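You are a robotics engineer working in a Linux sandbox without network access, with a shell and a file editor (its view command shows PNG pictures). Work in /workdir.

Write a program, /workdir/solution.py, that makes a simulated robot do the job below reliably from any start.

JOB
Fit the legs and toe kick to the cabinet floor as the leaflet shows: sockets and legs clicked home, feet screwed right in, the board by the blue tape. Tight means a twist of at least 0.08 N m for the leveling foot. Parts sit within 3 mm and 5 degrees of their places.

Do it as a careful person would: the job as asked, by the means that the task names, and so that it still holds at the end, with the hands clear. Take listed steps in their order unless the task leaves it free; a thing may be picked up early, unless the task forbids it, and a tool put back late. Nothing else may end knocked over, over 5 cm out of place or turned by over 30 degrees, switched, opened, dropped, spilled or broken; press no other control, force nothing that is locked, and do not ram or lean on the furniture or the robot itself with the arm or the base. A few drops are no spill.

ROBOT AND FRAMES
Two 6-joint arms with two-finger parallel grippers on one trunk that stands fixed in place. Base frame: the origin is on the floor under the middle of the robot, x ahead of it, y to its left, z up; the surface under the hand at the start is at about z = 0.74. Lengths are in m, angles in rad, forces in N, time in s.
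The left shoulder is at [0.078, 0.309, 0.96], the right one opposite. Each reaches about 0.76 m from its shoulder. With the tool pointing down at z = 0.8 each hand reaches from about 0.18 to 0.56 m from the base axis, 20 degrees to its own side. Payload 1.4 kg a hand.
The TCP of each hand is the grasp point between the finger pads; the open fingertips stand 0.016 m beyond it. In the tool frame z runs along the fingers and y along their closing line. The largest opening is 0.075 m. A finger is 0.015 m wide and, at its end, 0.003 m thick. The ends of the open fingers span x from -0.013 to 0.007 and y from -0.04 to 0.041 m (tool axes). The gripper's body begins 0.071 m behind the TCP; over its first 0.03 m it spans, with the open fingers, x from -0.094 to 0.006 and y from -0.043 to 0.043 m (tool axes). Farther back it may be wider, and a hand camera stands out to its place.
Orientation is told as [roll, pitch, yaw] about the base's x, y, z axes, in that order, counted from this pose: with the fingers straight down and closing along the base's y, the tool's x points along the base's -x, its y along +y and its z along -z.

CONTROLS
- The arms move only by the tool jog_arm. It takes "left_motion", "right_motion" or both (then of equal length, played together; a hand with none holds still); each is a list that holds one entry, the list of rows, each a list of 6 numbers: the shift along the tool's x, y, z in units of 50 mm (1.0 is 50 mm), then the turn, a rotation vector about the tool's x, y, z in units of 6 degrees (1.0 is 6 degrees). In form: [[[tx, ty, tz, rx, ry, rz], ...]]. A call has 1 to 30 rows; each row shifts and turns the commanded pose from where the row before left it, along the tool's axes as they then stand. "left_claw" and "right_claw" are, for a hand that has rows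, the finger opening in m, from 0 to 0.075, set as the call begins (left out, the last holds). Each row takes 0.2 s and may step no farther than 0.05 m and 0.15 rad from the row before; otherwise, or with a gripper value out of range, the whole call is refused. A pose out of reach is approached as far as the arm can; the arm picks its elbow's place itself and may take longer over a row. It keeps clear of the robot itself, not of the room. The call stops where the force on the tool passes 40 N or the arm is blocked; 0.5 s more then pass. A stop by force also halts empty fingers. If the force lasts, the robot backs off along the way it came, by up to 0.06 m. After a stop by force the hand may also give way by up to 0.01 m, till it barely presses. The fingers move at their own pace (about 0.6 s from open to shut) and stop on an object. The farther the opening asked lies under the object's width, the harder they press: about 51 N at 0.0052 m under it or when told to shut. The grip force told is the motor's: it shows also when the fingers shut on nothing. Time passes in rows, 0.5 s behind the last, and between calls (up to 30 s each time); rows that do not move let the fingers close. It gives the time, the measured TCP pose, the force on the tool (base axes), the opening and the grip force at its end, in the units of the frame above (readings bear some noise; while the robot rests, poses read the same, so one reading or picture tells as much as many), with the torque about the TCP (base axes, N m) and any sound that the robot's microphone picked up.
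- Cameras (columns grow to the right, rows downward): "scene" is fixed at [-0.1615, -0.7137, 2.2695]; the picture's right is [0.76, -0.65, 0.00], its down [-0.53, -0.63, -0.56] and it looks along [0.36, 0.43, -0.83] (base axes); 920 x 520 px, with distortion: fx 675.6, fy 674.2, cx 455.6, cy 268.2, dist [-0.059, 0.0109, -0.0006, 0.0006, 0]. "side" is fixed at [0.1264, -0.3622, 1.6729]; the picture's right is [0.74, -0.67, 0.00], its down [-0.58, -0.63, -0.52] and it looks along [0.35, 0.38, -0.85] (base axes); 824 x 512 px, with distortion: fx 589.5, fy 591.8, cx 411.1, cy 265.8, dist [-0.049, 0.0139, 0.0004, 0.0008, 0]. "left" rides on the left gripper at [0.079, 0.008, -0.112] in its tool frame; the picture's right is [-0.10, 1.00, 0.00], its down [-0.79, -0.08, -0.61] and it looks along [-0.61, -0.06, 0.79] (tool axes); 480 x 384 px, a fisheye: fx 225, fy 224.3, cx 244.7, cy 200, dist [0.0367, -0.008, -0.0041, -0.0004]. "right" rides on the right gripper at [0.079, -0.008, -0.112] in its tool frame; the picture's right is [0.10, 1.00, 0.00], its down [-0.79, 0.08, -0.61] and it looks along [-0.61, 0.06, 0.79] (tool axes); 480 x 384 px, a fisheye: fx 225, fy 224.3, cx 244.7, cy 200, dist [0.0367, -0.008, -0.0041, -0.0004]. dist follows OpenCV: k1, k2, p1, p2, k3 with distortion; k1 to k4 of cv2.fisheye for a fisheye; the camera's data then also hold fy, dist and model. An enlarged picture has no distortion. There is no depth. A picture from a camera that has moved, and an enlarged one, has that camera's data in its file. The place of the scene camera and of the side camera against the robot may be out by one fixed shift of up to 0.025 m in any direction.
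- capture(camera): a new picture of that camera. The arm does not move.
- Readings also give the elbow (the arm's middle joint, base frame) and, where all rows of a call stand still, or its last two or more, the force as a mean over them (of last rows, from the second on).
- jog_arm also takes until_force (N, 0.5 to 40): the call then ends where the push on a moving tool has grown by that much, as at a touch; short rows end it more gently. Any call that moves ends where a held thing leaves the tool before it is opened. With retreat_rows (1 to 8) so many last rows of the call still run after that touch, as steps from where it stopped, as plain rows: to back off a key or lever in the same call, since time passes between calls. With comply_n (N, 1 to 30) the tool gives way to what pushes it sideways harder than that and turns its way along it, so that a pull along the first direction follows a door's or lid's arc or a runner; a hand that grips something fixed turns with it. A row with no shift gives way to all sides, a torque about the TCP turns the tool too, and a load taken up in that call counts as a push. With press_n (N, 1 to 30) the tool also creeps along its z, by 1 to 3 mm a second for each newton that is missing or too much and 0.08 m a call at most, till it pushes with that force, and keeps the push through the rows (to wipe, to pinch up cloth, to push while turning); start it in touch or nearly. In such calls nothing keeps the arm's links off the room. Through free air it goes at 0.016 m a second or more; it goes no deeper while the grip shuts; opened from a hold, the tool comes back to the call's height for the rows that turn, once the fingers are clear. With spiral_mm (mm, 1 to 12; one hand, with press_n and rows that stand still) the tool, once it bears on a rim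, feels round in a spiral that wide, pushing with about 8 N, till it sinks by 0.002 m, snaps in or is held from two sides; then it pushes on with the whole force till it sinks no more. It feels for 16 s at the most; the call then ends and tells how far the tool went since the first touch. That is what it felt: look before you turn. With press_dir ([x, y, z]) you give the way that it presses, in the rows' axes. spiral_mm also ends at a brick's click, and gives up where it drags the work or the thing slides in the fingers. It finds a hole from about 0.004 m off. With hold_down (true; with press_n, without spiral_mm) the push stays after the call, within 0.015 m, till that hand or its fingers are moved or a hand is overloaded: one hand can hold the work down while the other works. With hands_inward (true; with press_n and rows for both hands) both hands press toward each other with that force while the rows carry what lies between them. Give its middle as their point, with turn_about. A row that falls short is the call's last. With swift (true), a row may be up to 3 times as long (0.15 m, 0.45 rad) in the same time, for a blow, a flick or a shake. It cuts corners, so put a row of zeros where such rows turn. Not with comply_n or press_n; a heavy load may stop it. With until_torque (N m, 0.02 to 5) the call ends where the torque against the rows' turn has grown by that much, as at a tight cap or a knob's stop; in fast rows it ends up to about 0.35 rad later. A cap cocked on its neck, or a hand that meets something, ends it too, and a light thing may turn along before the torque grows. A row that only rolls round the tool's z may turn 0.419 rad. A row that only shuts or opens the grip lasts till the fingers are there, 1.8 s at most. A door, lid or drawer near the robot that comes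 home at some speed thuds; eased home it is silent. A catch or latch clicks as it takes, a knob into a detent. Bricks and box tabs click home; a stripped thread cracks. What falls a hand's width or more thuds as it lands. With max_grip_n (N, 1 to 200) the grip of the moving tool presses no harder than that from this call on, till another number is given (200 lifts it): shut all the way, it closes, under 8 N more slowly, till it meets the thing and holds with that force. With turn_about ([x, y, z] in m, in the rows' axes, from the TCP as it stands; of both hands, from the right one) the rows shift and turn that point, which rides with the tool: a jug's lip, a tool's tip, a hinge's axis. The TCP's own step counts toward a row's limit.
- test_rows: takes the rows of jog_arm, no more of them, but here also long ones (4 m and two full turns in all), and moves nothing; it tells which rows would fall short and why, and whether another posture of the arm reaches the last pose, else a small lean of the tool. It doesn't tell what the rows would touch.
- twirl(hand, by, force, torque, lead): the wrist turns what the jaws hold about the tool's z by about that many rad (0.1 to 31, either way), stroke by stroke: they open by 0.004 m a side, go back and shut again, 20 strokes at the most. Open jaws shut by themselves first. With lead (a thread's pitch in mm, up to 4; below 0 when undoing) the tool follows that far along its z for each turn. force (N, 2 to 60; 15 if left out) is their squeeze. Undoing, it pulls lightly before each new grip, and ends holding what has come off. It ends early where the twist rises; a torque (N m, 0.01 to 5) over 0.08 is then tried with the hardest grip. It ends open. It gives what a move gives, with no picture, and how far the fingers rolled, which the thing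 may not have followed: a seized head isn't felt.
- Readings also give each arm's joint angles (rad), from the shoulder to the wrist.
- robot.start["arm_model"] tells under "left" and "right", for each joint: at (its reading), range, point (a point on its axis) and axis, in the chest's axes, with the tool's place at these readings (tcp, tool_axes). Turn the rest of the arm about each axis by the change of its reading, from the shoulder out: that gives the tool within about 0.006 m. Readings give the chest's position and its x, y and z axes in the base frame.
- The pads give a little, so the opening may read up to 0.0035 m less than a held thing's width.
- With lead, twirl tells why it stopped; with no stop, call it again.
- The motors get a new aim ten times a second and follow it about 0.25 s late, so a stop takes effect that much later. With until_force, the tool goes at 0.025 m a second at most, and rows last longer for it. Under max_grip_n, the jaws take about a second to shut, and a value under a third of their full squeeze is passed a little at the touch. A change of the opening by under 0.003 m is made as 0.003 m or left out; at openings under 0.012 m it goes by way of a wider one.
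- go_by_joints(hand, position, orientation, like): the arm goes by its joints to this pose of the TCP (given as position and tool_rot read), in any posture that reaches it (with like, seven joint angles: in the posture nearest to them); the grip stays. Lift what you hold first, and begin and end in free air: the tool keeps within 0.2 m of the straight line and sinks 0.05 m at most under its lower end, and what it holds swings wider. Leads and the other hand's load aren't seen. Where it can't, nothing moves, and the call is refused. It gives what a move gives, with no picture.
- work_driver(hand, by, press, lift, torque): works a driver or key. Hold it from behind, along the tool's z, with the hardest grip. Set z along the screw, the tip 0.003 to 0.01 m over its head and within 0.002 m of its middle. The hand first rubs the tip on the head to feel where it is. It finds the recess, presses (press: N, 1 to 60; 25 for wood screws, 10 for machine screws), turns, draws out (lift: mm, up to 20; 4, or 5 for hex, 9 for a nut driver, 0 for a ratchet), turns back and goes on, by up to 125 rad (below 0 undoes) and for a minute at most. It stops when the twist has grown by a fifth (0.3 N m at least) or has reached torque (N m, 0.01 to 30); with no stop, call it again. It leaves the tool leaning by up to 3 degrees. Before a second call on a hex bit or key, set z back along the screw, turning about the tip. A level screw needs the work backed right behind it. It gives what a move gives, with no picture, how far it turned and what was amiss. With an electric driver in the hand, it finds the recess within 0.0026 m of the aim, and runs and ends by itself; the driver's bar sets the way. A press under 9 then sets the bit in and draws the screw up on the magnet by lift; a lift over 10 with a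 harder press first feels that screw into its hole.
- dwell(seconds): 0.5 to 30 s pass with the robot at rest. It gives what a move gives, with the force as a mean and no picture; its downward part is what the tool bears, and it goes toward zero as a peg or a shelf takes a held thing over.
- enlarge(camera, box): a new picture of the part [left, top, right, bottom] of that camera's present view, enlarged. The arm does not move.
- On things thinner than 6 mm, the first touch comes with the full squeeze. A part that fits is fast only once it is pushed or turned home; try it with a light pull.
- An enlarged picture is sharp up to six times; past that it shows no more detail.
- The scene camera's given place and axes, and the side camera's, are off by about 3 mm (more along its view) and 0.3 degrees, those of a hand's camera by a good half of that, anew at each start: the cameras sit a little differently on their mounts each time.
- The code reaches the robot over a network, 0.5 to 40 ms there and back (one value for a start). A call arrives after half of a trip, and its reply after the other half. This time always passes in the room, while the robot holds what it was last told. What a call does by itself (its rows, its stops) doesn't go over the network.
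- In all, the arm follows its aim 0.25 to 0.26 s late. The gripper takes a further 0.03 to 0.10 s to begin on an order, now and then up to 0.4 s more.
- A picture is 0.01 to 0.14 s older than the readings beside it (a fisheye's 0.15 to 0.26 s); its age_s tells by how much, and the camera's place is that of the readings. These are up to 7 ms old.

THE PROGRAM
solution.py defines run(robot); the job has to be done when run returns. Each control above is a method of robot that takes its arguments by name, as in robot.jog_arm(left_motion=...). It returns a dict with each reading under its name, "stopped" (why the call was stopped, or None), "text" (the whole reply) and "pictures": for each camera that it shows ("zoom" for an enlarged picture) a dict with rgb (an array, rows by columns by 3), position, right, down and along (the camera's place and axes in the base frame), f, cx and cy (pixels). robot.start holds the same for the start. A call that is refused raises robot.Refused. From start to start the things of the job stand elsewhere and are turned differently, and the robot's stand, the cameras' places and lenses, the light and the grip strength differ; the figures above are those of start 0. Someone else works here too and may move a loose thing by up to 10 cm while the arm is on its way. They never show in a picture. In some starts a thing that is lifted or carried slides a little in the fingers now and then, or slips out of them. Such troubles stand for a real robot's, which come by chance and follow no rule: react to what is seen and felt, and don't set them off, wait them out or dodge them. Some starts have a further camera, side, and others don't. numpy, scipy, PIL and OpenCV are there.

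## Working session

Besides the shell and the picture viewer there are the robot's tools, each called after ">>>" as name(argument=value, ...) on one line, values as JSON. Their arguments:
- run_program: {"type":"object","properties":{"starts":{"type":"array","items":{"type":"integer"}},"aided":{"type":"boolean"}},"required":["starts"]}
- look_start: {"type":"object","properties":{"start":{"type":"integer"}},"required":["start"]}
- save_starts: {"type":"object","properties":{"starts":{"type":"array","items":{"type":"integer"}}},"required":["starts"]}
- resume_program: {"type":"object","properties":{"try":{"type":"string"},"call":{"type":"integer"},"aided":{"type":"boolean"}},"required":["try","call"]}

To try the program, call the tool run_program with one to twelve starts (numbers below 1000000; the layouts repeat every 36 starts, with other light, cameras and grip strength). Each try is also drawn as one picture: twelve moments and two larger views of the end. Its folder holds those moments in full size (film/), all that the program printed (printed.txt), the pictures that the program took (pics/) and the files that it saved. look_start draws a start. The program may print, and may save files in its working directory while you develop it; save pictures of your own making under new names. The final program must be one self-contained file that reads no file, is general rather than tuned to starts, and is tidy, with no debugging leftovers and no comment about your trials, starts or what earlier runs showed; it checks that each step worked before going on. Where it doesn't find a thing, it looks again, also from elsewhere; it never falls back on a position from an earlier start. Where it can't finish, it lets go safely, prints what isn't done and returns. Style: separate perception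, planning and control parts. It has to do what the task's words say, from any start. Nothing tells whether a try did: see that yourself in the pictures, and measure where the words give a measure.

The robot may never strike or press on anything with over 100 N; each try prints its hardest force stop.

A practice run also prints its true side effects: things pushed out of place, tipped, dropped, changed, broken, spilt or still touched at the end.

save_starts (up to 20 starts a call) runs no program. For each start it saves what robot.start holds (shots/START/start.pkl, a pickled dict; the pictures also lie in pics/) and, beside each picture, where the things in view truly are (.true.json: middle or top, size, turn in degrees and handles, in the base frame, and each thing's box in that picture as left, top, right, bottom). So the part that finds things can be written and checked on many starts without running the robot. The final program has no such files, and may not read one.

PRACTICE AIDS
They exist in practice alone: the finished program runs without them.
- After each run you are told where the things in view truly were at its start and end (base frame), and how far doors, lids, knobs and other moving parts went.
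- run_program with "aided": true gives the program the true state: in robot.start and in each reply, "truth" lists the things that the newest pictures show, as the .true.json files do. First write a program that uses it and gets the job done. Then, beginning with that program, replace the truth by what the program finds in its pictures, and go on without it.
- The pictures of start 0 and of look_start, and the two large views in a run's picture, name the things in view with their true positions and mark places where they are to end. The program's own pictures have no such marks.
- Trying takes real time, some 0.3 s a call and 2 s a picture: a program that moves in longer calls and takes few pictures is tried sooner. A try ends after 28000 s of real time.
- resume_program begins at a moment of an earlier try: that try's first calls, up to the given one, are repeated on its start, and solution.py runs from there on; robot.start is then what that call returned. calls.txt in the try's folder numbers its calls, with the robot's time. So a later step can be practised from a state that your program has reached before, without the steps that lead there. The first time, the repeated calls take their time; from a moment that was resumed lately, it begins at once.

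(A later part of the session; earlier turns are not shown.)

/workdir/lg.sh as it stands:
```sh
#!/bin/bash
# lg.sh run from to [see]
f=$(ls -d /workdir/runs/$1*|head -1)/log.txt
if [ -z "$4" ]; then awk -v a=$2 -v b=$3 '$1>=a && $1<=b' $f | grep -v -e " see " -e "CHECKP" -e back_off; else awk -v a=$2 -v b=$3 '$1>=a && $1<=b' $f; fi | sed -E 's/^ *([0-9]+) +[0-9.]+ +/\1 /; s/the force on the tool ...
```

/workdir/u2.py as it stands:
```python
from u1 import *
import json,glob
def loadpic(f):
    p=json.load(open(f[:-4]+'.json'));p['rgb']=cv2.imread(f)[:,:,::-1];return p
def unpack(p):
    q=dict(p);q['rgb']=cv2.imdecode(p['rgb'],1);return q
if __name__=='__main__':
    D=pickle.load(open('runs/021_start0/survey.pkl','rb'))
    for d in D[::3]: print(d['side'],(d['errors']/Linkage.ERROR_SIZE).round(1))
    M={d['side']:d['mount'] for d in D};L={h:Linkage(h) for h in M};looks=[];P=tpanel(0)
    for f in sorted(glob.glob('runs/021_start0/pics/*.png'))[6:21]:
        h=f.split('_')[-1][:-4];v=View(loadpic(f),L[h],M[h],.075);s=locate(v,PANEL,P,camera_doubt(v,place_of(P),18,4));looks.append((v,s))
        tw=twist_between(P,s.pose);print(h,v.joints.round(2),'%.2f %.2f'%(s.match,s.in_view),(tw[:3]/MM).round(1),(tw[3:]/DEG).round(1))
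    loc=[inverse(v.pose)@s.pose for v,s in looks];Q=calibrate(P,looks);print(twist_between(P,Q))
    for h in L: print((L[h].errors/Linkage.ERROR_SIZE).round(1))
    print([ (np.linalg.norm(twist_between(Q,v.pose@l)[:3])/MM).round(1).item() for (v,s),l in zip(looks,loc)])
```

```bash
cd /workdir && cat dev_head.py | head -70; cat dev_main.py | head -90
```

```text
# ---------------------------------------------------------------- dev
import pickle,time,sys,traceback
np.set_printoptions(precision=4,suppress=True,linewidth=200)
class Spy:
    def __init__(s,robot):
        s.r=robot;s.start=robot.start;s.Refused=robot.Refused;s.n=0;s.truth=robot.start.get('truth');s.clock=robot.start.get('clock',0);s.pic=None;s.npic=0;s.last=None
    def __getattr__(s,name):
        f=getattr(s.r,name)
        def g(**k):
            assert s.n<G.get('cap',3000),'cap';r=f(**k);s.n+=1;s.clock=r.get('clock',s.clock);s.last=r
            if r.get('pictures'): s.pic=list(r['pictures'].values())[0];s.truth=r.get('truth');s.npic+=1
            return r
        return g
def packed(p):
    q=dict(p);q['rgb']=cv2.imencode('.jpg',np.asarray(p['rgb'],np.uint8),[cv2.IMWRITE_JPEG_QUALITY,97,cv2.IMWRITE_JPEG_SAMPLING_FACTOR,cv2.IMWRITE_JPEG_SAMPLING_FACTOR_444])[1];return q
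def guarded(f):
    def g(robot):
        try: f(robot)
        except Exception as e:
            tb=traceback.extract_tb(e.__traceback__);print('CRASH',repr(e),[(t.name,t.lineno) for t in tb[-4:]])
    return g

import io,functools,os
LOG=open('log.txt','w');G={}
def log(*a):
    s=G.get('spy');print('%4d %6.1f'%((s.n,s.clock) if s else (0,0)),*a,file=LOG,flush=True)
def mm(v): return '['+' '.join('%.1f'%x for x in np.ravel(v)/MM)+']'
def dg(v): return '['+' '.join('%.1f'%x for x in np.ravel(v)/DEG)+']'
def tw(a,b): t=twist_between(a,b);return mm(t[:3])+dg(t[3:])
def brief(x):
    if isinstance(x,Arm): return x.side
    if isinstance(x,Shape): return x.name
    if isinstance(x,Thing): return '%s@%s/%.0f'%(x.shape.name,mm(x.middle),lean_of(x.pose)/DEG)
    if isinstance(x,Move): return '%s %s c%.1f lean%.0f al%.0f %s'%(x.arm.side,brief(x.thing),x.cost,np.arccos(-(x.thing.pose@x.grasp)[2,2].clip(-1,1))/DEG,np.arccos(-x.grasp[2,2].clip(-1,1))/DEG,'final' if x.final else 'stage'+mm(place_of(x.goal)))
    if isinstance(x,(str,int,bool)): return str(x)
    if isinstance(x,float): return '%.4f'%x
    return ''
def trace(cls,name,after=None,before=True):
    f=getattr(cls,name)
    @functools.wraps(f)
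    def g(self,*a,**k):
        if before: log(name,*[b for b in map(brief,a) if b])
        r=f(self,*a,**k)
        if after:
            t=after(self,r,*a)
            if t: log('   ',name,'>',t)
        return r
    setattr(cls,name,g)
SHAPES={s.name:s for s in (CLIP_RING,CLIP_CHANNEL,PANEL,SOCKET,LEG,FOOT,CLIP,BOARD,LEAFLET,RACK,ROBOT_BEAM,HAND,LINK)}
class Pk(pickle.Pickler):
    def persistent_id(s,o):
        if isinstance(o,Shape): return o.name
        if isinstance(o,Spy): return 'spy'
        if isinstance(o,View) : return 'view'
class Up(pickle.Unpickler):
    def persistent_load(s,i): return G['spy'] if i=='spy' else None if i=='view' else SHAPES[i]
    def find_class(s,m,n): return globals()[n] if n in globals() and m.split('.')[0] not in('numpy','builtins') else super().find_class(m,n)
def state(job):
    return dict(world=job.world.__dict__,arms=[{**a.__dict__,'linkage':a.linkage.errors} for a in job.arms])
def flat(o):
    if isinstance(o,(Thing,Load)):
        if id(o) not in flat.seen: flat.seen[id(o)]=('OBJ',type(o).__name__,id(o),{k:flat(v) for k,v in o.__dict__.items()})
        return flat.seen[id(o)]
    if isinstance(o,Shape): return ('SHAPE',o.name)
    if isinstance(o,(Spy,View)): return None
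    if isinstance(o,dict): return ('DICT',[(flat(k),flat(v)) for k,v in o.items()])
    if isinstance(o,list): return [flat(v) for v in o]
    if isinstance(o,tuple): return ('TUP',[flat(v) for v in o])
    return o
def unflat(o,seen):
    if isinstance(o,list): return [unflat(v,seen) for v in o]
    if not isinstance(o,tuple): return o
    if o[0]=='SHAPE': return SHAPES[o[1]]
    if o[0]=='DICT': return {unflat(k,seen):unflat(v,seen) for k,v in o[1]}
    if o[0]=='TUP': return tuple(unflat(v,seen) for v in o[1])
    if o[2] not in seen: seen[o[2]]=globals()[o[1]](**{k:unflat(v,seen) for k,v in o[3].items()})
    return seen[o[2]]
STATES={};CALLS=[]
def checkpoint(job,tag=''):
    flat.seen={};STATES[G['spy'].n]=pickle.dumps(flat(state(job)));pickle.dump(STATES,open('states.pkl','wb'));log('CHECKPOINT',tag)
def restore(job,folder,n):
    st=unflat(pickle.loads(pickle.load(open(folder+'/states.pkl','rb'))[n]),{})
    job.world.__dict__.update(st['world'])
    for a,d in zip(job.arms,st['arms']):
        a.linkage.errors=d['linkage']
        for k in d:
            if k not in('robot','linkage','lens'): setattr(a,k,d[k])
_cap=Spy.__getattr__
def _spy(s,name):
    g=_cap(s,name)
    def h(**k):
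        r=g(**k)
        if name in('capture','enlarge'): s.cam=k['camera']
        elif r.get('stopped') or r.get('heard'): log('      !',str(r.get('stopped'))[15:75],'|',r.get('heard'),[r.get(h+'_force') for h in('left','right') if h+'_motion' in k] if r.get('heard') else '')
        if name=='jog_arm' and 'job' in G:
            a=[a for a in G['job'].arms if a.side+'_motion' in k][0];CALLS.append((s.n,a.side,a.aim,k,{x:y for x,y in r.items() if x.startswith(a.side) or x in('stopped','heard')},sys._getframe(3).f_code.co_name))
        return r
    return h
Spy.__getattr__=_spy
def pic(): return '#%d'%(G['spy'].npic+G.get('pic0',0))
VIEWS=[]
_locate=locate
def locate(view,shape,guess,cov,others=()):
    s=_locate(view,shape,guess,cov,others)
    if G.get('verbose'):
        log('      see',pic(),shape.name,'m%.2f d%.2f v%.2f'%(s.match,s.detail,s.in_view),tw(guess@shift(*shape.middle),s.pose@shift(*shape.middle)))
        VIEWS.append(dict(n=G['spy'].n,pic=G['spy'].npic+G.get('pic0',0),side='left' if view.linkage.sense<0 else 'right',errors=view.linkage.errors.copy(),mount=view.mount,width=[a.width for a in G['job'].arms if a.linkage is view.linkage][0],shape=shape.name,guess=guess.copy(),cov=cov,pose=s.pose.copy(),others=[(o.shape.name,o.pose.copy()) for o in others]))
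    return s
_print=print
def print(*a,**k):
    if 'file' not in k: log('PRINT',*a)
```

```bash
cd /workdir && ./lg.sh 039_start15 228 310 1 | cut -c1-140 | head -90
```

```text
228 see #111 clip m0.84 d0.81 v0.73 [-0.0 0.6 0.9][-0.3 0.2 -0.2]
228 height_of_fitted > h 0.9 T:c(-1 11 21 t1 y-1) s(-0 -1 9 t1 y-39)
228 CHECKPOINT board
228 find_board
232 see #112 panel m1.00 d1.00 v0.49 [3.8 -2.1 0.5][-0.2 -0.1 0.1]
232 see #112 board m0.88 d0.88 v0.96 [-0.6 -14.6 -0.2][0.0 -0.1 1.3]
232 find_board > [14.6 199.9 -18.3][0.1 0.0 1.3] T:board[15.5 199.3 26.0] t0 y1
232 take_board left board@[672.5 167.3 783.7]/0 c15.4 lean20 al20 final
234 see #113 panel m1.00 d1.00 v0.31 [-0.3 0.0 1.8][-0.4 -0.1 0.0]
236 see #114 panel m1.00 d1.00 v0.27 [-0.5 0.1 0.1][-0.1 -0.1 -0.0]
236 close_in > [-1.2 0.7 0.2][0.3 0.1 -0.0]
237 grip > w 19.0
247 grip > w 11.7
247 insert_board left
253 post_watcher > [397.7 5.0 326.9]
254 see #116 panel m0.95 d0.95 v0.44 [0.1 -3.0 1.3][-0.2 -0.2 -0.3]
255 see #117 panel m0.96 d0.95 v0.71 [-1.3 0.5 -3.4][0.0 -0.0 0.3]
255 see #117 board m0.40 d0.36 v0.71 [-0.2 -2.4 -0.5][0.4 0.5 -0.1]
256 see #118 panel m0.95 d0.95 v0.44 [1.3 -0.6 3.4][-0.0 -0.0 -0.3]
256 see #118 board m0.68 d0.68 v0.25 [0.7 -0.0 0.1][-0.1 -0.9 0.1]
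256 gauge_held_board > [-2.2 15.7 55.3][14.4 -0.7 -0.7] F[4. 1. -2.] T:board[-9.2 124.9 93.0] t18 y2
258 see #119 panel m1.00 d1.00 v0.39 [-2.0 0.6 -0.0][0.1 0.1 -0.2]
259 see #120 panel m0.89 d0.87 v0.71 [0.8 0.2 -3.3][-0.0 -0.2 0.4]
259 see #120 board m0.40 d0.39 v0.73 [-3.7 -4.5 -4.1][3.1 -0.3 -0.7]
260 see #121 panel m1.00 d1.00 v0.39 [-0.8 -0.3 3.0][0.0 0.3 -0.4]
260 see #121 board m0.55 d0.55 v0.22 [-0.2 0.0 -0.7][0.7 -0.1 -0.8]
260 gauge_held_board > [5.1 10.9 39.3][6.4 -0.8 0.1] F[4. 1. -0.] T:board[-1.2 124.0 79.0] t11 y2
262 see #122 panel m1.00 d1.00 v0.35 [-1.9 0.1 0.5][0.1 0.2 -0.1]
263 see #123 panel m1.00 d0.97 v0.57 [2.7 0.2 -3.6][-0.1 -0.4 0.5]
263 see #123 board m0.54 d0.54 v0.70 [-2.1 -7.3 -3.6][2.6 -0.7 -0.4]
264 see #124 panel m1.00 d1.00 v0.35 [-2.8 -0.3 3.4][0.1 0.5 -0.5]
264 see #124 board m0.28 d0.28 v0.29 [4.9 5.6 -8.9][0.0 0.9 -0.1]
264 gauge_held_board > [6.5 6.8 30.5][6.6 2.0 0.3] F[5. 1. 0.] T:board[-3.1 122.0 74.0] t10 y3
266 see #125 panel m1.00 d1.00 v0.33 [-0.7 -0.7 -0.0][-0.1 0.0 -0.1]
267 see #126 panel m1.00 d0.98 v0.57 [3.4 1.0 -3.3][0.0 -0.6 0.6]
267 see #126 board m0.58 d0.58 v0.70 [-0.6 -0.9 -0.9][0.3 -0.2 -0.1]
268 see #127 panel m1.00 d1.00 v0.33 [-3.4 -0.8 3.4][-0.1 0.5 -0.5]
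268 see #127 board m0.31 d0.31 v0.30 [5.1 6.5 -9.6][-0.2 0.9 -0.1]
268 gauge_held_board > [-7.0 3.5 28.5][5.2 2.1 1.0] F[3. 1. -0.] T:board[-17.1 119.7 73.0] t9 y3
269 !force 
270 see #128 panel m1.00 d1.00 v0.33 [-0.3 0.1 0.5][0.0 0.1 -0.1]
271 see #129 panel m1.00 d0.98 v0.57 [3.4 0.6 -3.8][0.0 -0.6 0.4]
271 see #129 board m0.62 d0.61 v0.70 [-0.8 0.1 -0.4][0.3 0.4 -0.1]
272 see #130 panel m1.00 d1.00 v0.33 [-0.2 -0.4 2.6][-0.0 0.2 -0.3]
272 see #130 board m0.46 d0.46 v0.30 [3.0 4.8 -5.3][0.7 0.6 0.3]
272 gauge_held_board > [-8.7 5.8 28.0][5.4 2.3 1.6] F[-1. -0. -2.] T:board[-18.1 119.7 72.0] t9 y3
274 see #131 panel m1.00 d1.00 v0.35 [-1.9 -0.3 1.4][-0.0 0.2 -0.0]
275 see #132 panel m1.00 d0.97 v0.57 [2.0 0.7 -3.8][0.0 -0.4 0.4]
275 see #132 board m0.57 d0.55 v0.71 [-0.8 -0.6 -0.9][0.4 0.2 0.1]
276 see #133 panel m1.00 d1.00 v0.35 [-2.0 -0.7 3.8][-0.1 0.4 -0.4]
276 see #133 board m0.38 d0.38 v0.31 [4.4 7.3 -7.7][1.0 0.9 0.4]
276 gauge_held_board > [-5.6 4.5 26.8][5.1 1.6 1.1] F[4. 0. -2.] T:board[-16.1 120.7 72.0] t8 y3
278 see #134 panel m1.00 d1.00 v0.38 [-1.0 -0.3 0.2][-0.0 0.0 -0.1]
279 see #135 panel m1.00 d0.98 v0.56 [3.0 1.0 -4.1][0.1 -0.4 0.5]
279 see #135 board m0.57 d0.57 v0.71 [0.8 -1.8 -0.4][0.4 -0.1 0.2]
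280 see #136 panel m1.00 d1.00 v0.38 [-3.0 -1.0 4.0][-0.1 0.4 -0.5]
280 see #136 board m0.45 d0.45 v0.31 [3.9 7.9 -6.5][1.4 0.8 0.6]
280 gauge_held_board > [-0.1 5.8 32.0][5.7 0.9 0.7] F[4. -0. -2.] T:board[-12.1 120.8 79.0] t7 y2
282 see #137 panel m1.00 d1.00 v0.39 [-0.5 -0.1 -0.1][0.0 0.1 -0.1]
283 see #138 panel m1.00 d0.98 v0.56 [3.4 1.2 -3.8][0.1 -0.5 0.5]
283 see #138 board m0.59 d0.59 v0.71 [0.2 -0.0 -0.5][0.4 -0.4 0.2]
284 see #139 panel m1.00 d1.00 v0.39 [-3.4 -1.2 3.7][-0.1 0.5 -0.5]
284 see #139 board m0.68 d0.68 v0.31 [3.9 9.4 -6.5][1.9 0.8 0.8]
284 gauge_held_board > [-11.1 8.4 25.4][4.9 2.1 1.6] F[2. 0. -3.] T:board[-15.2 120.5 79.0] t7 y3
285 !force 
286 see #140 panel m1.00 d1.00 v0.38 [-3.8 0.4 -0.3][0.1 0.1 -1.1]
287 see #141 panel m1.00 d0.97 v0.57 [3.1 0.8 -3.2][0.1 -0.6 0.5]
287 see #141 board m0.82 d0.80 v0.67 [-1.4 1.7 -0.8][1.4 0.2 0.1]
288 see #142 panel m1.00 d1.00 v0.37 [-0.3 -1.0 2.5][-0.1 0.2 -0.3]
288 see #142 board m0.82 d0.82 v0.32 [-1.3 -1.0 2.4][0.4 0.0 0.2]
288 gauge_held_board > [-18.4 6.3 28.0][4.8 4.8 2.8] F[-0. 0. -2.] T:board[-19.2 118.2 79.0] t7 y4
290 see #143 panel m1.00 d1.00 v0.39 [-2.3 -0.2 1.7][0.0 0.2 -0.1]
291 see #144 panel m1.00 d1.00 v0.56 [2.5 1.2 -4.1][0.1 -0.4 0.4]
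291 see #144 board m0.80 d0.73 v0.67 [-0.3 2.4 -0.4][0.9 0.2 0.2]
292 see #145 panel m1.00 d1.00 v0.39 [-2.5 -1.2 4.1][-0.1 0.4 -0.4]
292 see #145 board m0.86 d0.86 v0.32 [0.3 0.8 -0.5][0.2 -0.0 0.1]
292 gauge_held_board > [-7.2 10.0 26.6][6.0 1.7 1.6] F[7. 1. -3.] T:board[-7.4 121.8 78.0] t6 y2
294 go > 6.7/0N d 4.4 off[-0.7 -0.9 -0.0][-0.6 0.1 -0.0] F[6. 1. -1.] T[-0.07 -0.31 0.6 ]
295 go > 26.7/0N d 16.8 off[-2.7 -4.4 -0.2][-1.6 0.2 -0.1] F[2. -1. 3.] T[ 0.3 -0.3 0.6]
296 go > 16.8/5N d 18.2 off[-1.2 -1.9 -0.1][-0.2 0.4 0.0] F[-1. -1. -2.] T[-0.25 -0.3 0.64]
297 go > 18.2/8N d 21.6 off[-0.9 -0.8 -0.1][0.6 0.1 0.2] F[1. -2. 2.] T[ 0.09 -0.38 0.75]
298 go > 21.6/8N d 22.3 off[-0.8 -1.0 -0.1][0.6 0.3 0.1] F[0. -2. 4.] T[ 0.26 -0.35 0.73]
299 go > 22.3/5N d 23.1 off[-1.0 -1.8 -0.1][0.3 0.4 0.0] F[0. -2. 2.] T[ 0.18 -0.33 0.68]
300 go > 23.1/10N d 23.9 off[-1.3 -1.0 -0.1][0.4 0.1 0.2] F[4. -0. 9.] T[ 0.2 -0.35 0.61]
301 go > 23.9/14N d 24.4 off[-1.1 -0.8 -0.1][0.4 -0.3 0.1] F[1. -1. 12.] T[ 0.1 -0.41 0.66]
303 CHECKPOINT seated
307 gauge_held_board > [-3.1 9.7 14.1][7.4 2.5 1.9] F[5. 0. -3.] T:board[-3.3 120.0 66.0] t9 y3
```

```bash
cd /workdir && ls runs/039_start15 | head -20; cat w0.py; sed -n 1,30p x34.py; sed -n '/def finish/,/^def /p' dev_main.py
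```

```text
calls.pkl
calls.txt
film
film.png
log.txt
pics
printed.txt
solution.py
states.pkl
trials.pkl
views.pkl
from u2 import *
import os
SHAPES={s.name:s for s in (CLIP_RING,CLIP_CHANNEL,PANEL,SOCKET,LEG,FOOT,CLIP,BOARD,LEAFLET,RACK,ROBOT_BEAM,HAND,LINK)}
def rundir(r): return sorted(glob.glob('/workdir/runs/%s*'%r),key=len)[0]
def pics(r): return sorted([f for f in glob.glob(rundir(r)+'/pics/*.png') if not os.path.basename(f).startswith('000_')],key=lambda f:int(os.path.basename(f).split('_')[0]))
def views(r): return pickle.load(open(rundir(r)+'/views.pkl','rb'))
def remake(r,d):
    L=Linkage(d['side']);L.errors=d['errors'];v=View(loadpic(pics(r)[d['pic']-1]),L,d['mount'],d['width'])
    return v,SHAPES[d['shape']],[Thing(SHAPES[n],p) for n,p in d['others']]
def show(r,ks,n=3,name='a',size=400):
    V=views(r);ims=[]
    for k in ks:
        ds=[d for d in V if d['pic']==k]
        if ds:
            X=[(remake(r,d),d) for d in ds];v=X[0][0][0];im=draw(v,[(x[1],d['pose'],x[2]) for x,d in X],size/v.size[1])
        else: im=cv2.imread(pics(r)[k-1]);im=cv2.resize(im,None,fx=size/im.shape[0],fy=size/im.shape[0],interpolation=cv2.INTER_AREA)
        cv2.putText(im,str(k),(5,20),0,.7,(0,0,255),2);ims.append(im)
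    sheet(ims,n,name)
if __name__=='__main__':
    import sys;show(sys.argv[1],eval(sys.argv[2]),*map(eval,sys.argv[3:4]),size=int(sys.argv[4]) if len(sys.argv)>4 else 400)
from w0 import *
import sol,time
r='032_start21';P=pics(r)
src=open('dev_main.py').read();exec(src[src.index('def unflat'):src.index('STATES=')])
S=pickle.load(open(rundir(r)+'/states.pkl','rb'));st=unflat(pickle.loads(S[256]),{});A={a['side']:a for a in st['arms']};W=World();W.__dict__.update(st['world'])
def vw(k,h='right'):
    L=Linkage(h);L.errors=A[h]['linkage'];return View(loadpic(P[k-1]),L,A[h]['mount'],.075)
others=[t for t in W.things() if t.shape not in(PANEL,RACK,LEAFLET)]
if __name__=='__main__':
  print(W.last_seen,[(t.shape.name,t.middle.round(3)) for t in others])
  for k in (126,127,129,168):
    v=vw(k);print(k,[s.round(3) for s in blobs(v,CLIP,np.array([.69,-.21,.76]),.25,others)],[s.round(3) for s in blobs(v,CLIP,np.array([.69,-.21,.76]),.25,[])][:4])
def finish(job):
    checkpoint(job,'end');pickle.dump(VIEWS,open('views.pkl','wb'));pickle.dump(CALLS,open('calls.pkl','wb'))
    _print('t %.0f n %d fitted %d'%(G['spy'].clock,G['spy'].n,len(job.world.fitted)))
```

```bash
cd /workdir && python w0.py 039_start15 "[117,118,144,145]" 2 430
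```

```text
(no output)
```

View /workdir/v/a.png

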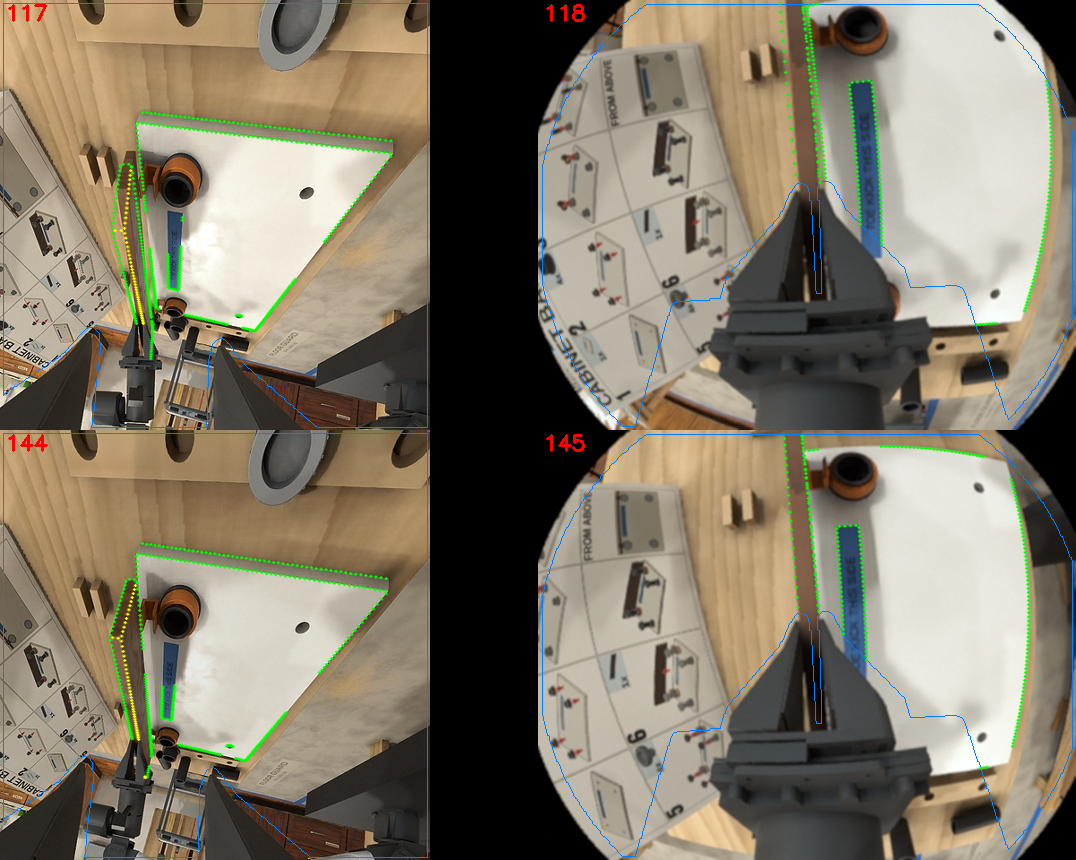

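```bash
cd /workdir && sed -n '/def take_board/,/def insert_board/p' src_bak8/f_fit.py; cat x30.py; python x30.py 039_start10 243 254 | cut -c1-170; cat dev_f.py | head -30; cat dev_r.py; cat dev_x.py
```

```text
    def take_board(self, move, pinch, force):
        """Pinch the board with that force, keep it upright while it rises out of its stand, and only then grip it hard.

        From above the board shows poorly, so the hand finds its way by the panel.
        """
        arm, board = move.arm, move.thing
        local = inverse(self.world.panel.pose) @ board.pose

        def measure(again):
            self.scout.match_panel(arm, arm.view())
            board.pose = self.world.panel.pose @ local

        self.close_in(arm, board, pinch, BOARD_OPENING, measure)
        start = arm.pose
        arm.grip(force)
        self.world.loose.remove(board)
        arm.load = Load(board, inverse(move.grasp), move.width)
        for rise in np.arange(0, 37, 6) * MM:
            arm.steer(self.planner.above(arm, start, rise), step=3 * MM, rest=1)
        arm.grip()
        self.check_hold(arm)

    def insert_board(self, arm):
import pickle,sys
from sol import *
np.set_printoptions(precision=1,suppress=True,linewidth=200)
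r,a,b=sys.argv[1],int(sys.argv[2]),int(sys.argv[3])
for n,side,aim,k,rep,fn in pickle.load(open('runs/%s/calls.pkl'%r,'rb')):
    if a<=n<=b:
        print(n,side,fn,np.array(rep[side+'_position'])/MM,np.array(rep[side+'_tool_rot'])/DEG,'F',np.array(rep[side+'_force']),'T',np.array(rep[side+'_wrist_torque'])*10,'w%.1f'%(rep[side+'_width']/MM),'q',np.array(rep[side+'_joint angles'])[[0,1,3,4,5,6]]/DEG,str(rep.get('stopped') or '')[15:50],rep.get('heard') or '')
244 right steer [664.6 -14.1 827.2] [-39.2 -34.3 116. ] F [ 1.1 -0.3  0.9] T [-0.3 -0.2 -0.1] w59.7 q [ 21.5  68.9  44.6  23.6  61.  -70.3]  
246 right steer [665.3 -12.3 828.5] [-39.2 -34.1 116.1] F [0.7 0.3 0.2] T [-0.3  0.3  0.3] w59.7 q [ 21.7  69.4  43.3  24.4  61.2 -70.4]  
248 right grip [659.7 -11.5 827.9] [-37.8 -35.4 115.2] F [2.  0.1 6.1] T [-1.3  6.2  0.4] w20.3 q [ 21.7  68.7  44.4  24.7  60.3 -69.4]  
249 right glide [660.7 -12.9 827.1] [-36.9 -35.4 114.5] F [-2.7 -1.   8.7] T [-1.4  5.5  0.4] w19.9 q [ 21.6  69.8  42.   26.7  60.4 -69.3]  
250 right glide [660.2 -11.9 828. ] [-37.4 -35.3 114.8] F [-7.  -4.3  4.4] T [ 1.4  5.9 -0.4] w19.9 q [ 21.7  69.3  42.9  25.9  60.5 -69.4]  
251 right glide [662.3 -14.5 831. ] [-37.2 -33.9 114.3] F [3.1 0.8 0.4] T [ 0.4  7.6 -0.7] w19.9 q [ 21.8  69.5  41.5  27.5  61.9 -70. ]  
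252 right glide [661.6 -14.4 837.3] [-37.  -33.5 114.7] F [-2.6  0.  -4. ] T [-0.2  5.1 -0.5] w18.3 q [ 21.8  69.3  40.3  29.4  62.  -70.7]  
253 right glide [660.2 -14.  847.5] [-38.  -34.1 116. ] F [ 4.4  3.5 -2.9] T [-2.2  5.   0.8] w16.8 q [ 21.6  67.5  42.   28.8  60.9 -71. ]  
254 right glide [688.4  -7.3 885.9] [-48.5 -30.6 121.7] F [-1.8 -1.3 -0.6] T [0.4 0.9 0.2] w0.0 q [ 21.7  67.5  38.7  23.9  62.5 -72.9] 6 (right hand): the held thing lef
def rt(job,w):
    w.view();T=G['spy'].truth;T=T['things'] if isinstance(T,dict) else T
    f=[t for t in T if t['name']=='cabinet floor'][0];P=shift(*f['centre'][:2],PANEL_Z)@turn('z',f['yaw']*DEG)
    def near(n): return sorted([(apply(inverse(P),np.array(t['centre']))/MM,t) for t in T if t['name']==n and abs(apply(inverse(P),np.array(t['centre']))[0])<.17 and abs(apply(inverse(P),np.array(t['centre']))[1]-.1)<.05],key=lambda x:x[0][0])
    S=near('leg socket');C=near('toe kick clip');B=near('toe kick board');o=np.mean([p for p,_ in S],0)*[1,1,0]-[0,78,0] if len(S)==2 else np.zeros(3)
    return ' '.join('%.0f %.0f t%d'%(*(p-o)[1:],t['tilt']) for p,t in B)+' c'+','.join('%.0f/%d'%(p[1]-s[1],t['tilt']) for (p,t),(s,_) in zip(C,S))
def restart(job):
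    F,S,W=job.fitter,job.scout,job.world;arm=job.holder;w=[a for a in job.arms if a is not arm][0]
    arm.steer(shift(0,0,40*MM)@arm.pose,step=4*MM);n=Nudge(arm)
    F.slide_in(arm,lambda:S.gauge_held_board(arm,w));return n,w
def funnel(job,n,w,tests):
    F,S,W=job.fitter,job.scout,job.world;arm=n.arm;load=arm.load
    for k,(tilt,back,push,gap,way) in enumerate(tests):
        if k: F.regrip_board(arm,load)
        F.stand_board(n,w,tilt,back,push);home=W.home(BOARD,None)
        def at(): t=twist_between(np.eye(4),inverse(home)@arm.linkage.true_pose(arm.joints)@load.seat);return '(%.1f %.1f r%.1f)'%(t[1]/MM,t[2]/MM,t[3]/DEG)
        s=[str((tilt,back,push,gap,way)),at(),rt(job,w)]
        arm.play([],claw=gap*MM,rest=5);s+=['| ajar %.1f'%(arm.width/MM),rt(job,w)]
        n.rest();p0=arm.pose@load.seat
        for y in np.arange(1,way+.1,1): n.to(shift(*y*MM*home[:3,1])@p0)
        s+=['| laid %.1f %.1f'%tuple((place_of(arm.pose@load.seat)-place_of(p0))@home[:3,1:3]/MM),rt(job,w)]
        arm.play([],claw=38*MM,rest=12);s+=['| OPEN',rt(job,w)];print(*s)
def funnel2(job,n,w,tests):
    F,S,W=job.fitter,job.scout,job.world;arm=n.arm;load=arm.load;L=arm.linkage
    print('friction',(n.friction/DEG).round(2),(n.friction/L.MOTOR_GIVE).round(2),'sag',(n.sag/DEG).round(2));sag=n.sag.copy()
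    for k,(tilt,pull,push,last,gap,way) in enumerate(tests):
        if k: F.regrip_board(arm,load)
        n.sag=sag.copy()
        arm.steer(shift(0,0,3*MM)@arm.pose,step=2*MM);home=S.gauge_held_board(arm,w);out=home[:3,1]
        def at(): t=twist_between(np.eye(4),inverse(home)@arm.linkage.true_pose(arm.joints)@load.seat);return '(%.1f %.1f r%.1f)'%(t[1]/MM,t[2]/MM,t[3]/DEG)
@guarded
def run(robot):
    job=setup(robot)
    key=round(robot.start['clock'],1)
    folder,n=min(RESUME,key=lambda r:abs(r[2]-key))[:2]
    restore(job,'/workdir/runs/'+folder,n);G['spy'].n+=n;G['pic0']=len(robot.start.get('pictures') or {})
    for a in job.arms: a.note(robot.start)
    try:
        G['verbose']=1;G['flex']=FLEX
        job.TRIES=3
        STEP(job)
    finally: finish(job)
RESUME=[('039_start11',253,370.0)]
FLEX=False
def STEP(job): G['verbose']=0;funnel2(job,*restart(job),[(-1.5,2.5,6,0,17,3),(-1.5,2.5,6,1,17,3),(-2.5,3,6,0,18,3),(-2.5,3,6,1,18,3),(0,2.5,6,0,38,0),(0,2.5,6,1,38,0),(1,2.5,6,0,38,0),(1,2.5,6,1,38,0)])
```

```bash
cd /workdir && grep -v " see " runs/039_start5/log.txt | awk '$1>=238 && $1<=345' | cut -c1-175 | sed -E 's/ +/ /g' | head -40; for s in 0 1 5 6 11 18 23 27 28; do echo -n "$s: "; grep -m1 "take_board" runs/039_start$s/log.txt | cut -c14-100 | tr '\n' ' '; grep -m1 "gauge_held_board" runs/039_start$s/log.txt | cut -c35-140; done
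```

```text
 238 377.3 height_of_fitted > h 0.5 T:clip(0 10 20 t1 y0) socket(0 -1 9 t1 y-50)
 238 377.3 CHECKPOINT board
 238 377.3 find_board
 242 391.2 find_board > [-1.6 218.7 -18.2][0.2 0.0 0.4] T:board[-1.0 218.0 26.0] t0 y0
 242 391.2 take_board left board@[669.4 117.8 783.8]/0 c6.3 lean20 al20 final
 246 398.6 close_in > [-0.7 0.3 -0.6][-0.1 0.3 0.2]
 247 401.6 grip > w 17.3
 257 418.1 grip > w 11.6
 257 418.1 insert_board left
 263 430.9 post_watcher > [396.1 1.7 327.0]
 266 430.9 gauge_held_board > [-4.2 6.4 41.6][7.0 1.5 0.3] F[ 1. -0. -2.] T:board[-4.0 120.0 88.0] t7 y0
 270 434.1 gauge_held_board > [-1.9 2.5 32.0][1.8 -0.5 -0.2] F[ 0. -0. -2.] T:board[-1.0 117.0 82.0] t2 y-1
 274 436.4 gauge_held_board > [-0.0 0.0 31.6][0.9 -0.6 -0.2] F[ 1. 0. -2.] T:board[-1.0 116.0 81.0] t1 y-1
 275 439.1 go > 12.6/0N d 15.9 off[0.0 0.1 -0.0][-0.0 0.4 -0.0] F[ 5. -0. -3.] T[-0.03 0.01 -0.01]
 276 441.2 ! 8 (left hand): the force on the tool changed by as much as w | None 
 276 441.2 go > 32.6/0N d 29.2 off[0.2 -0.3 0.0][0.0 0.0 0.2] F[-2. -1. -0.] T[-0.03 -0.01 0.03]
 277 442.5 go > 29.2/5N d 29.0 off[1.1 0.6 0.0][0.0 0.2 0.5] F[-5. 1. 1.] T[-0.12 0.02 -0.05]
 278 443.8 go > 29.0/8N d 29.0 off[1.1 0.8 0.0][0.3 0.0 0.4] F[ 4. -0. 7.] T[ 0.22 0.08 -0.09]
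 279 444.9 go > 29.0/8N d 29.0 off[1.1 0.8 0.0][0.3 0.0 0.4] F[ 4. -0. 6.] T[ 0.13 0.03 -0.05]
 280 446.2 go > 29.0/5N d 29.0 off[1.0 0.0 0.0][0.2 0.4 0.5] F[-5. 1. 0.] T[-0.16 -0.01 -0.02]
 281 447.7 go > 29.0/10N d 29.1 off[1.6 1.8 0.0][0.4 0.2 0.5] F[ 3. -0. 9.] T[ 0.27 0.13 -0.1 ]
 282 449.0 go > 29.1/14N d 29.2 off[1.3 0.9 0.0][0.5 0.2 0.5] F[ 1. 1. 14.] T[ 0.2 0.17 -0.17]
 283 450.1 go > 29.2/14N d 29.2 off[1.3 0.9 0.0][0.5 0.2 0.5] F[ 2. 0. 14.] T[ 0.14 0.18 -0.15]
 286 458.7 go > 28.0/12N wig d 28.9 off[0.1 1.0 -0.0][0.6 0.2 -0.0] F[-3. 0. 8.] T[-0.14 0.05 -0.25]
 287 459.8 go > 28.9/12N d 29.0 off[0.1 0.5 -0.0][0.6 0.1 -0.0] F[ 3. 0. 11.] T[ 0.28 0.17 -0.31]
 288 461.7 go > 29.0/5N d 28.7 off[0.3 0.3 0.0][0.2 0.4 -0.0] F[-5. 1. 1.] T[-0.12 -0.02 -0.15]
 289 463.2 go > 28.7/10N d 29.1 off[0.7 1.6 -0.0][0.5 0.2 0.0] F[ 3. -0. 9.] T[ 0.26 0.12 -0.35]
 290 464.7 go > 29.1/15N d 29.2 off[0.9 2.2 -0.0][0.6 0.1 -0.0] F[ 2. 0. 15.] T[ 0.35 0.19 -0.27]
 291 465.8 go > 29.2/17N d 29.3 off[0.5 2.3 -0.0][0.7 0.1 0.1] F[ 2. 0. 17.] T[ 0.39 0.2 -0.31]
 292 466.9 go > 29.3/17N d 29.3 off[0.5 2.3 -0.0][0.7 0.1 -0.0] F[ 2. 0. 17.] T[ 0.37 0.23 -0.3 ]
 295 475.3 go > 25.7/12N wig d 28.6 off[0.5 2.3 -0.0][0.7 0.3 -0.1] F[-3. 0. 6.] T[-0.06 0.02 -0.23]
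 296 476.4 go > 28.6/12N d 29.0 off[0.4 1.9 -0.0][0.7 0.2 -0.1] F[ 4. -0. 12.] T[ 0.35 0.16 -0.31]
 297 478.3 go > 29.0/5N d 28.8 off[-0.0 0.3 -0.0][0.3 0.3 -0.2] F[-5. 0. 0.] T[-0.2 -0.02 -0.17]
 298 479.8 go > 28.8/10N d 29.0 off[0.8 2.1 -0.0][0.6 0.3 -0.0] F[-2. 0. 7.] T[ 0.09 0.05 -0.25]
 299 481.1 go > 29.0/15N d 29.5 off[0.9 2.0 -0.0][0.7 0.3 0.0] F[-3. 0. 12.] T[ 0.1 0.12 -0.3 ]
 300 482.4 go > 29.5/20N d 29.0 off[0.8 2.4 -0.0][0.9 0.3 -0.1] F[-2. 0. 18.] T[ 0.07 0.2 -0.32]
 301 483.6 go > 29.0/20N d 29.0 off[0.8 2.4 -0.0][0.9 0.2 -0.1] F[-1. 0. 17.] T[ 0.14 0.17 -0.35]
 303 486.1 CHECKPOINT seated
 307 487.4 gauge_held_board > [-3.8 0.2 1.2][-2.1 0.4 0.5] F[ 7. -1. -3.] T:board[-2.0 117.0 54.0] t3 y0
 319 502.3 TRIAL (1, 0.5, 5) [-4.5 0.1 1.1][-1.8 1.2 0.1] ([(np.float64(-4.0), np.float64(117.0), np.float64(55.0), 3)], [(np.float64(11.0), 20, 1, 0), (np.float64(12.0), 21,
0: ake_board left board@[668.7 139.3 783.9]/0 c9.1 lean20 al20 final  [-3.2 13.3 53.6][11.5 3.1 0.1] F[-1. -0. -2.] T:board[-6.4 124.9 97.0] t11 y1
1: ake_board left board@[570.2 219.4 783.8]/0 c1.1 lean0 al0 final  [2.6 6.3 50.7][6.1 -2.0 0.2] F[-3.  1. -4.] T:board[4.0 116.9 104.0] t7 y-1
5: ake_board left board@[669.4 117.8 783.8]/0 c6.3 lean20 al20 final  [-4.2 6.4 41.6][7.0 1.5 0.3] F[ 1. -0. -2.] T:board[-4.0 120.0 88.0] t7 y0
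6: ake_board left board@[521.2 168.9 783.8]/0 c0.3 lean0 al0 final  [4.8 4.1 45.0][5.7 -1.0 -0.4] F[-0. -0. -3.] T:board[2.0 115.1 102.0] t7 y0
11: ake_board left board@[570.5 281.3 783.8]/0 c1.3 lean0 al0 final  [-3.3 15.8 58.4][8.7 3.5 -0.1] F[ 0.  0. -2.] T:board[-2.8 126.1 110.0] t10 y1
18: ake_board left board@[669.5 117.6 783.9]/0 c8.4 lean20 al20 final  [-26.0 130.3 50.8][28.1 9.3 5.6] F[ 5. -0. -2.] T:board[-19.0 227.4 95.0] t29 y8
23: ake_board left board@[696.6 147.6 784.1]/0 c12.6 lean20 al20 final  [-5.7 13.9 54.4][10.2 1.7 0.3] F[-2. -0. -3.] T:board[-4.8 124.1 104.0] t10 y1
27: ake_board left board@[698.1 7.8 784.0]/0 c16.2 lean40 al40 final  [10.7 164.3 11.8][32.5 -0.2 -1.3] F[ 4. -1. -3.] T:board[11.5 255.8 59.0] t32 y-1
28: ake_board left board@[670.8 122.5 784.0]/0 c10.5 lean20 al20 final  [35.0 156.7 80.8][36.8 -4.3 6.8] F[ 2. -0. -3.] T:board[3.0 251.0 117.0] t36 y4
```

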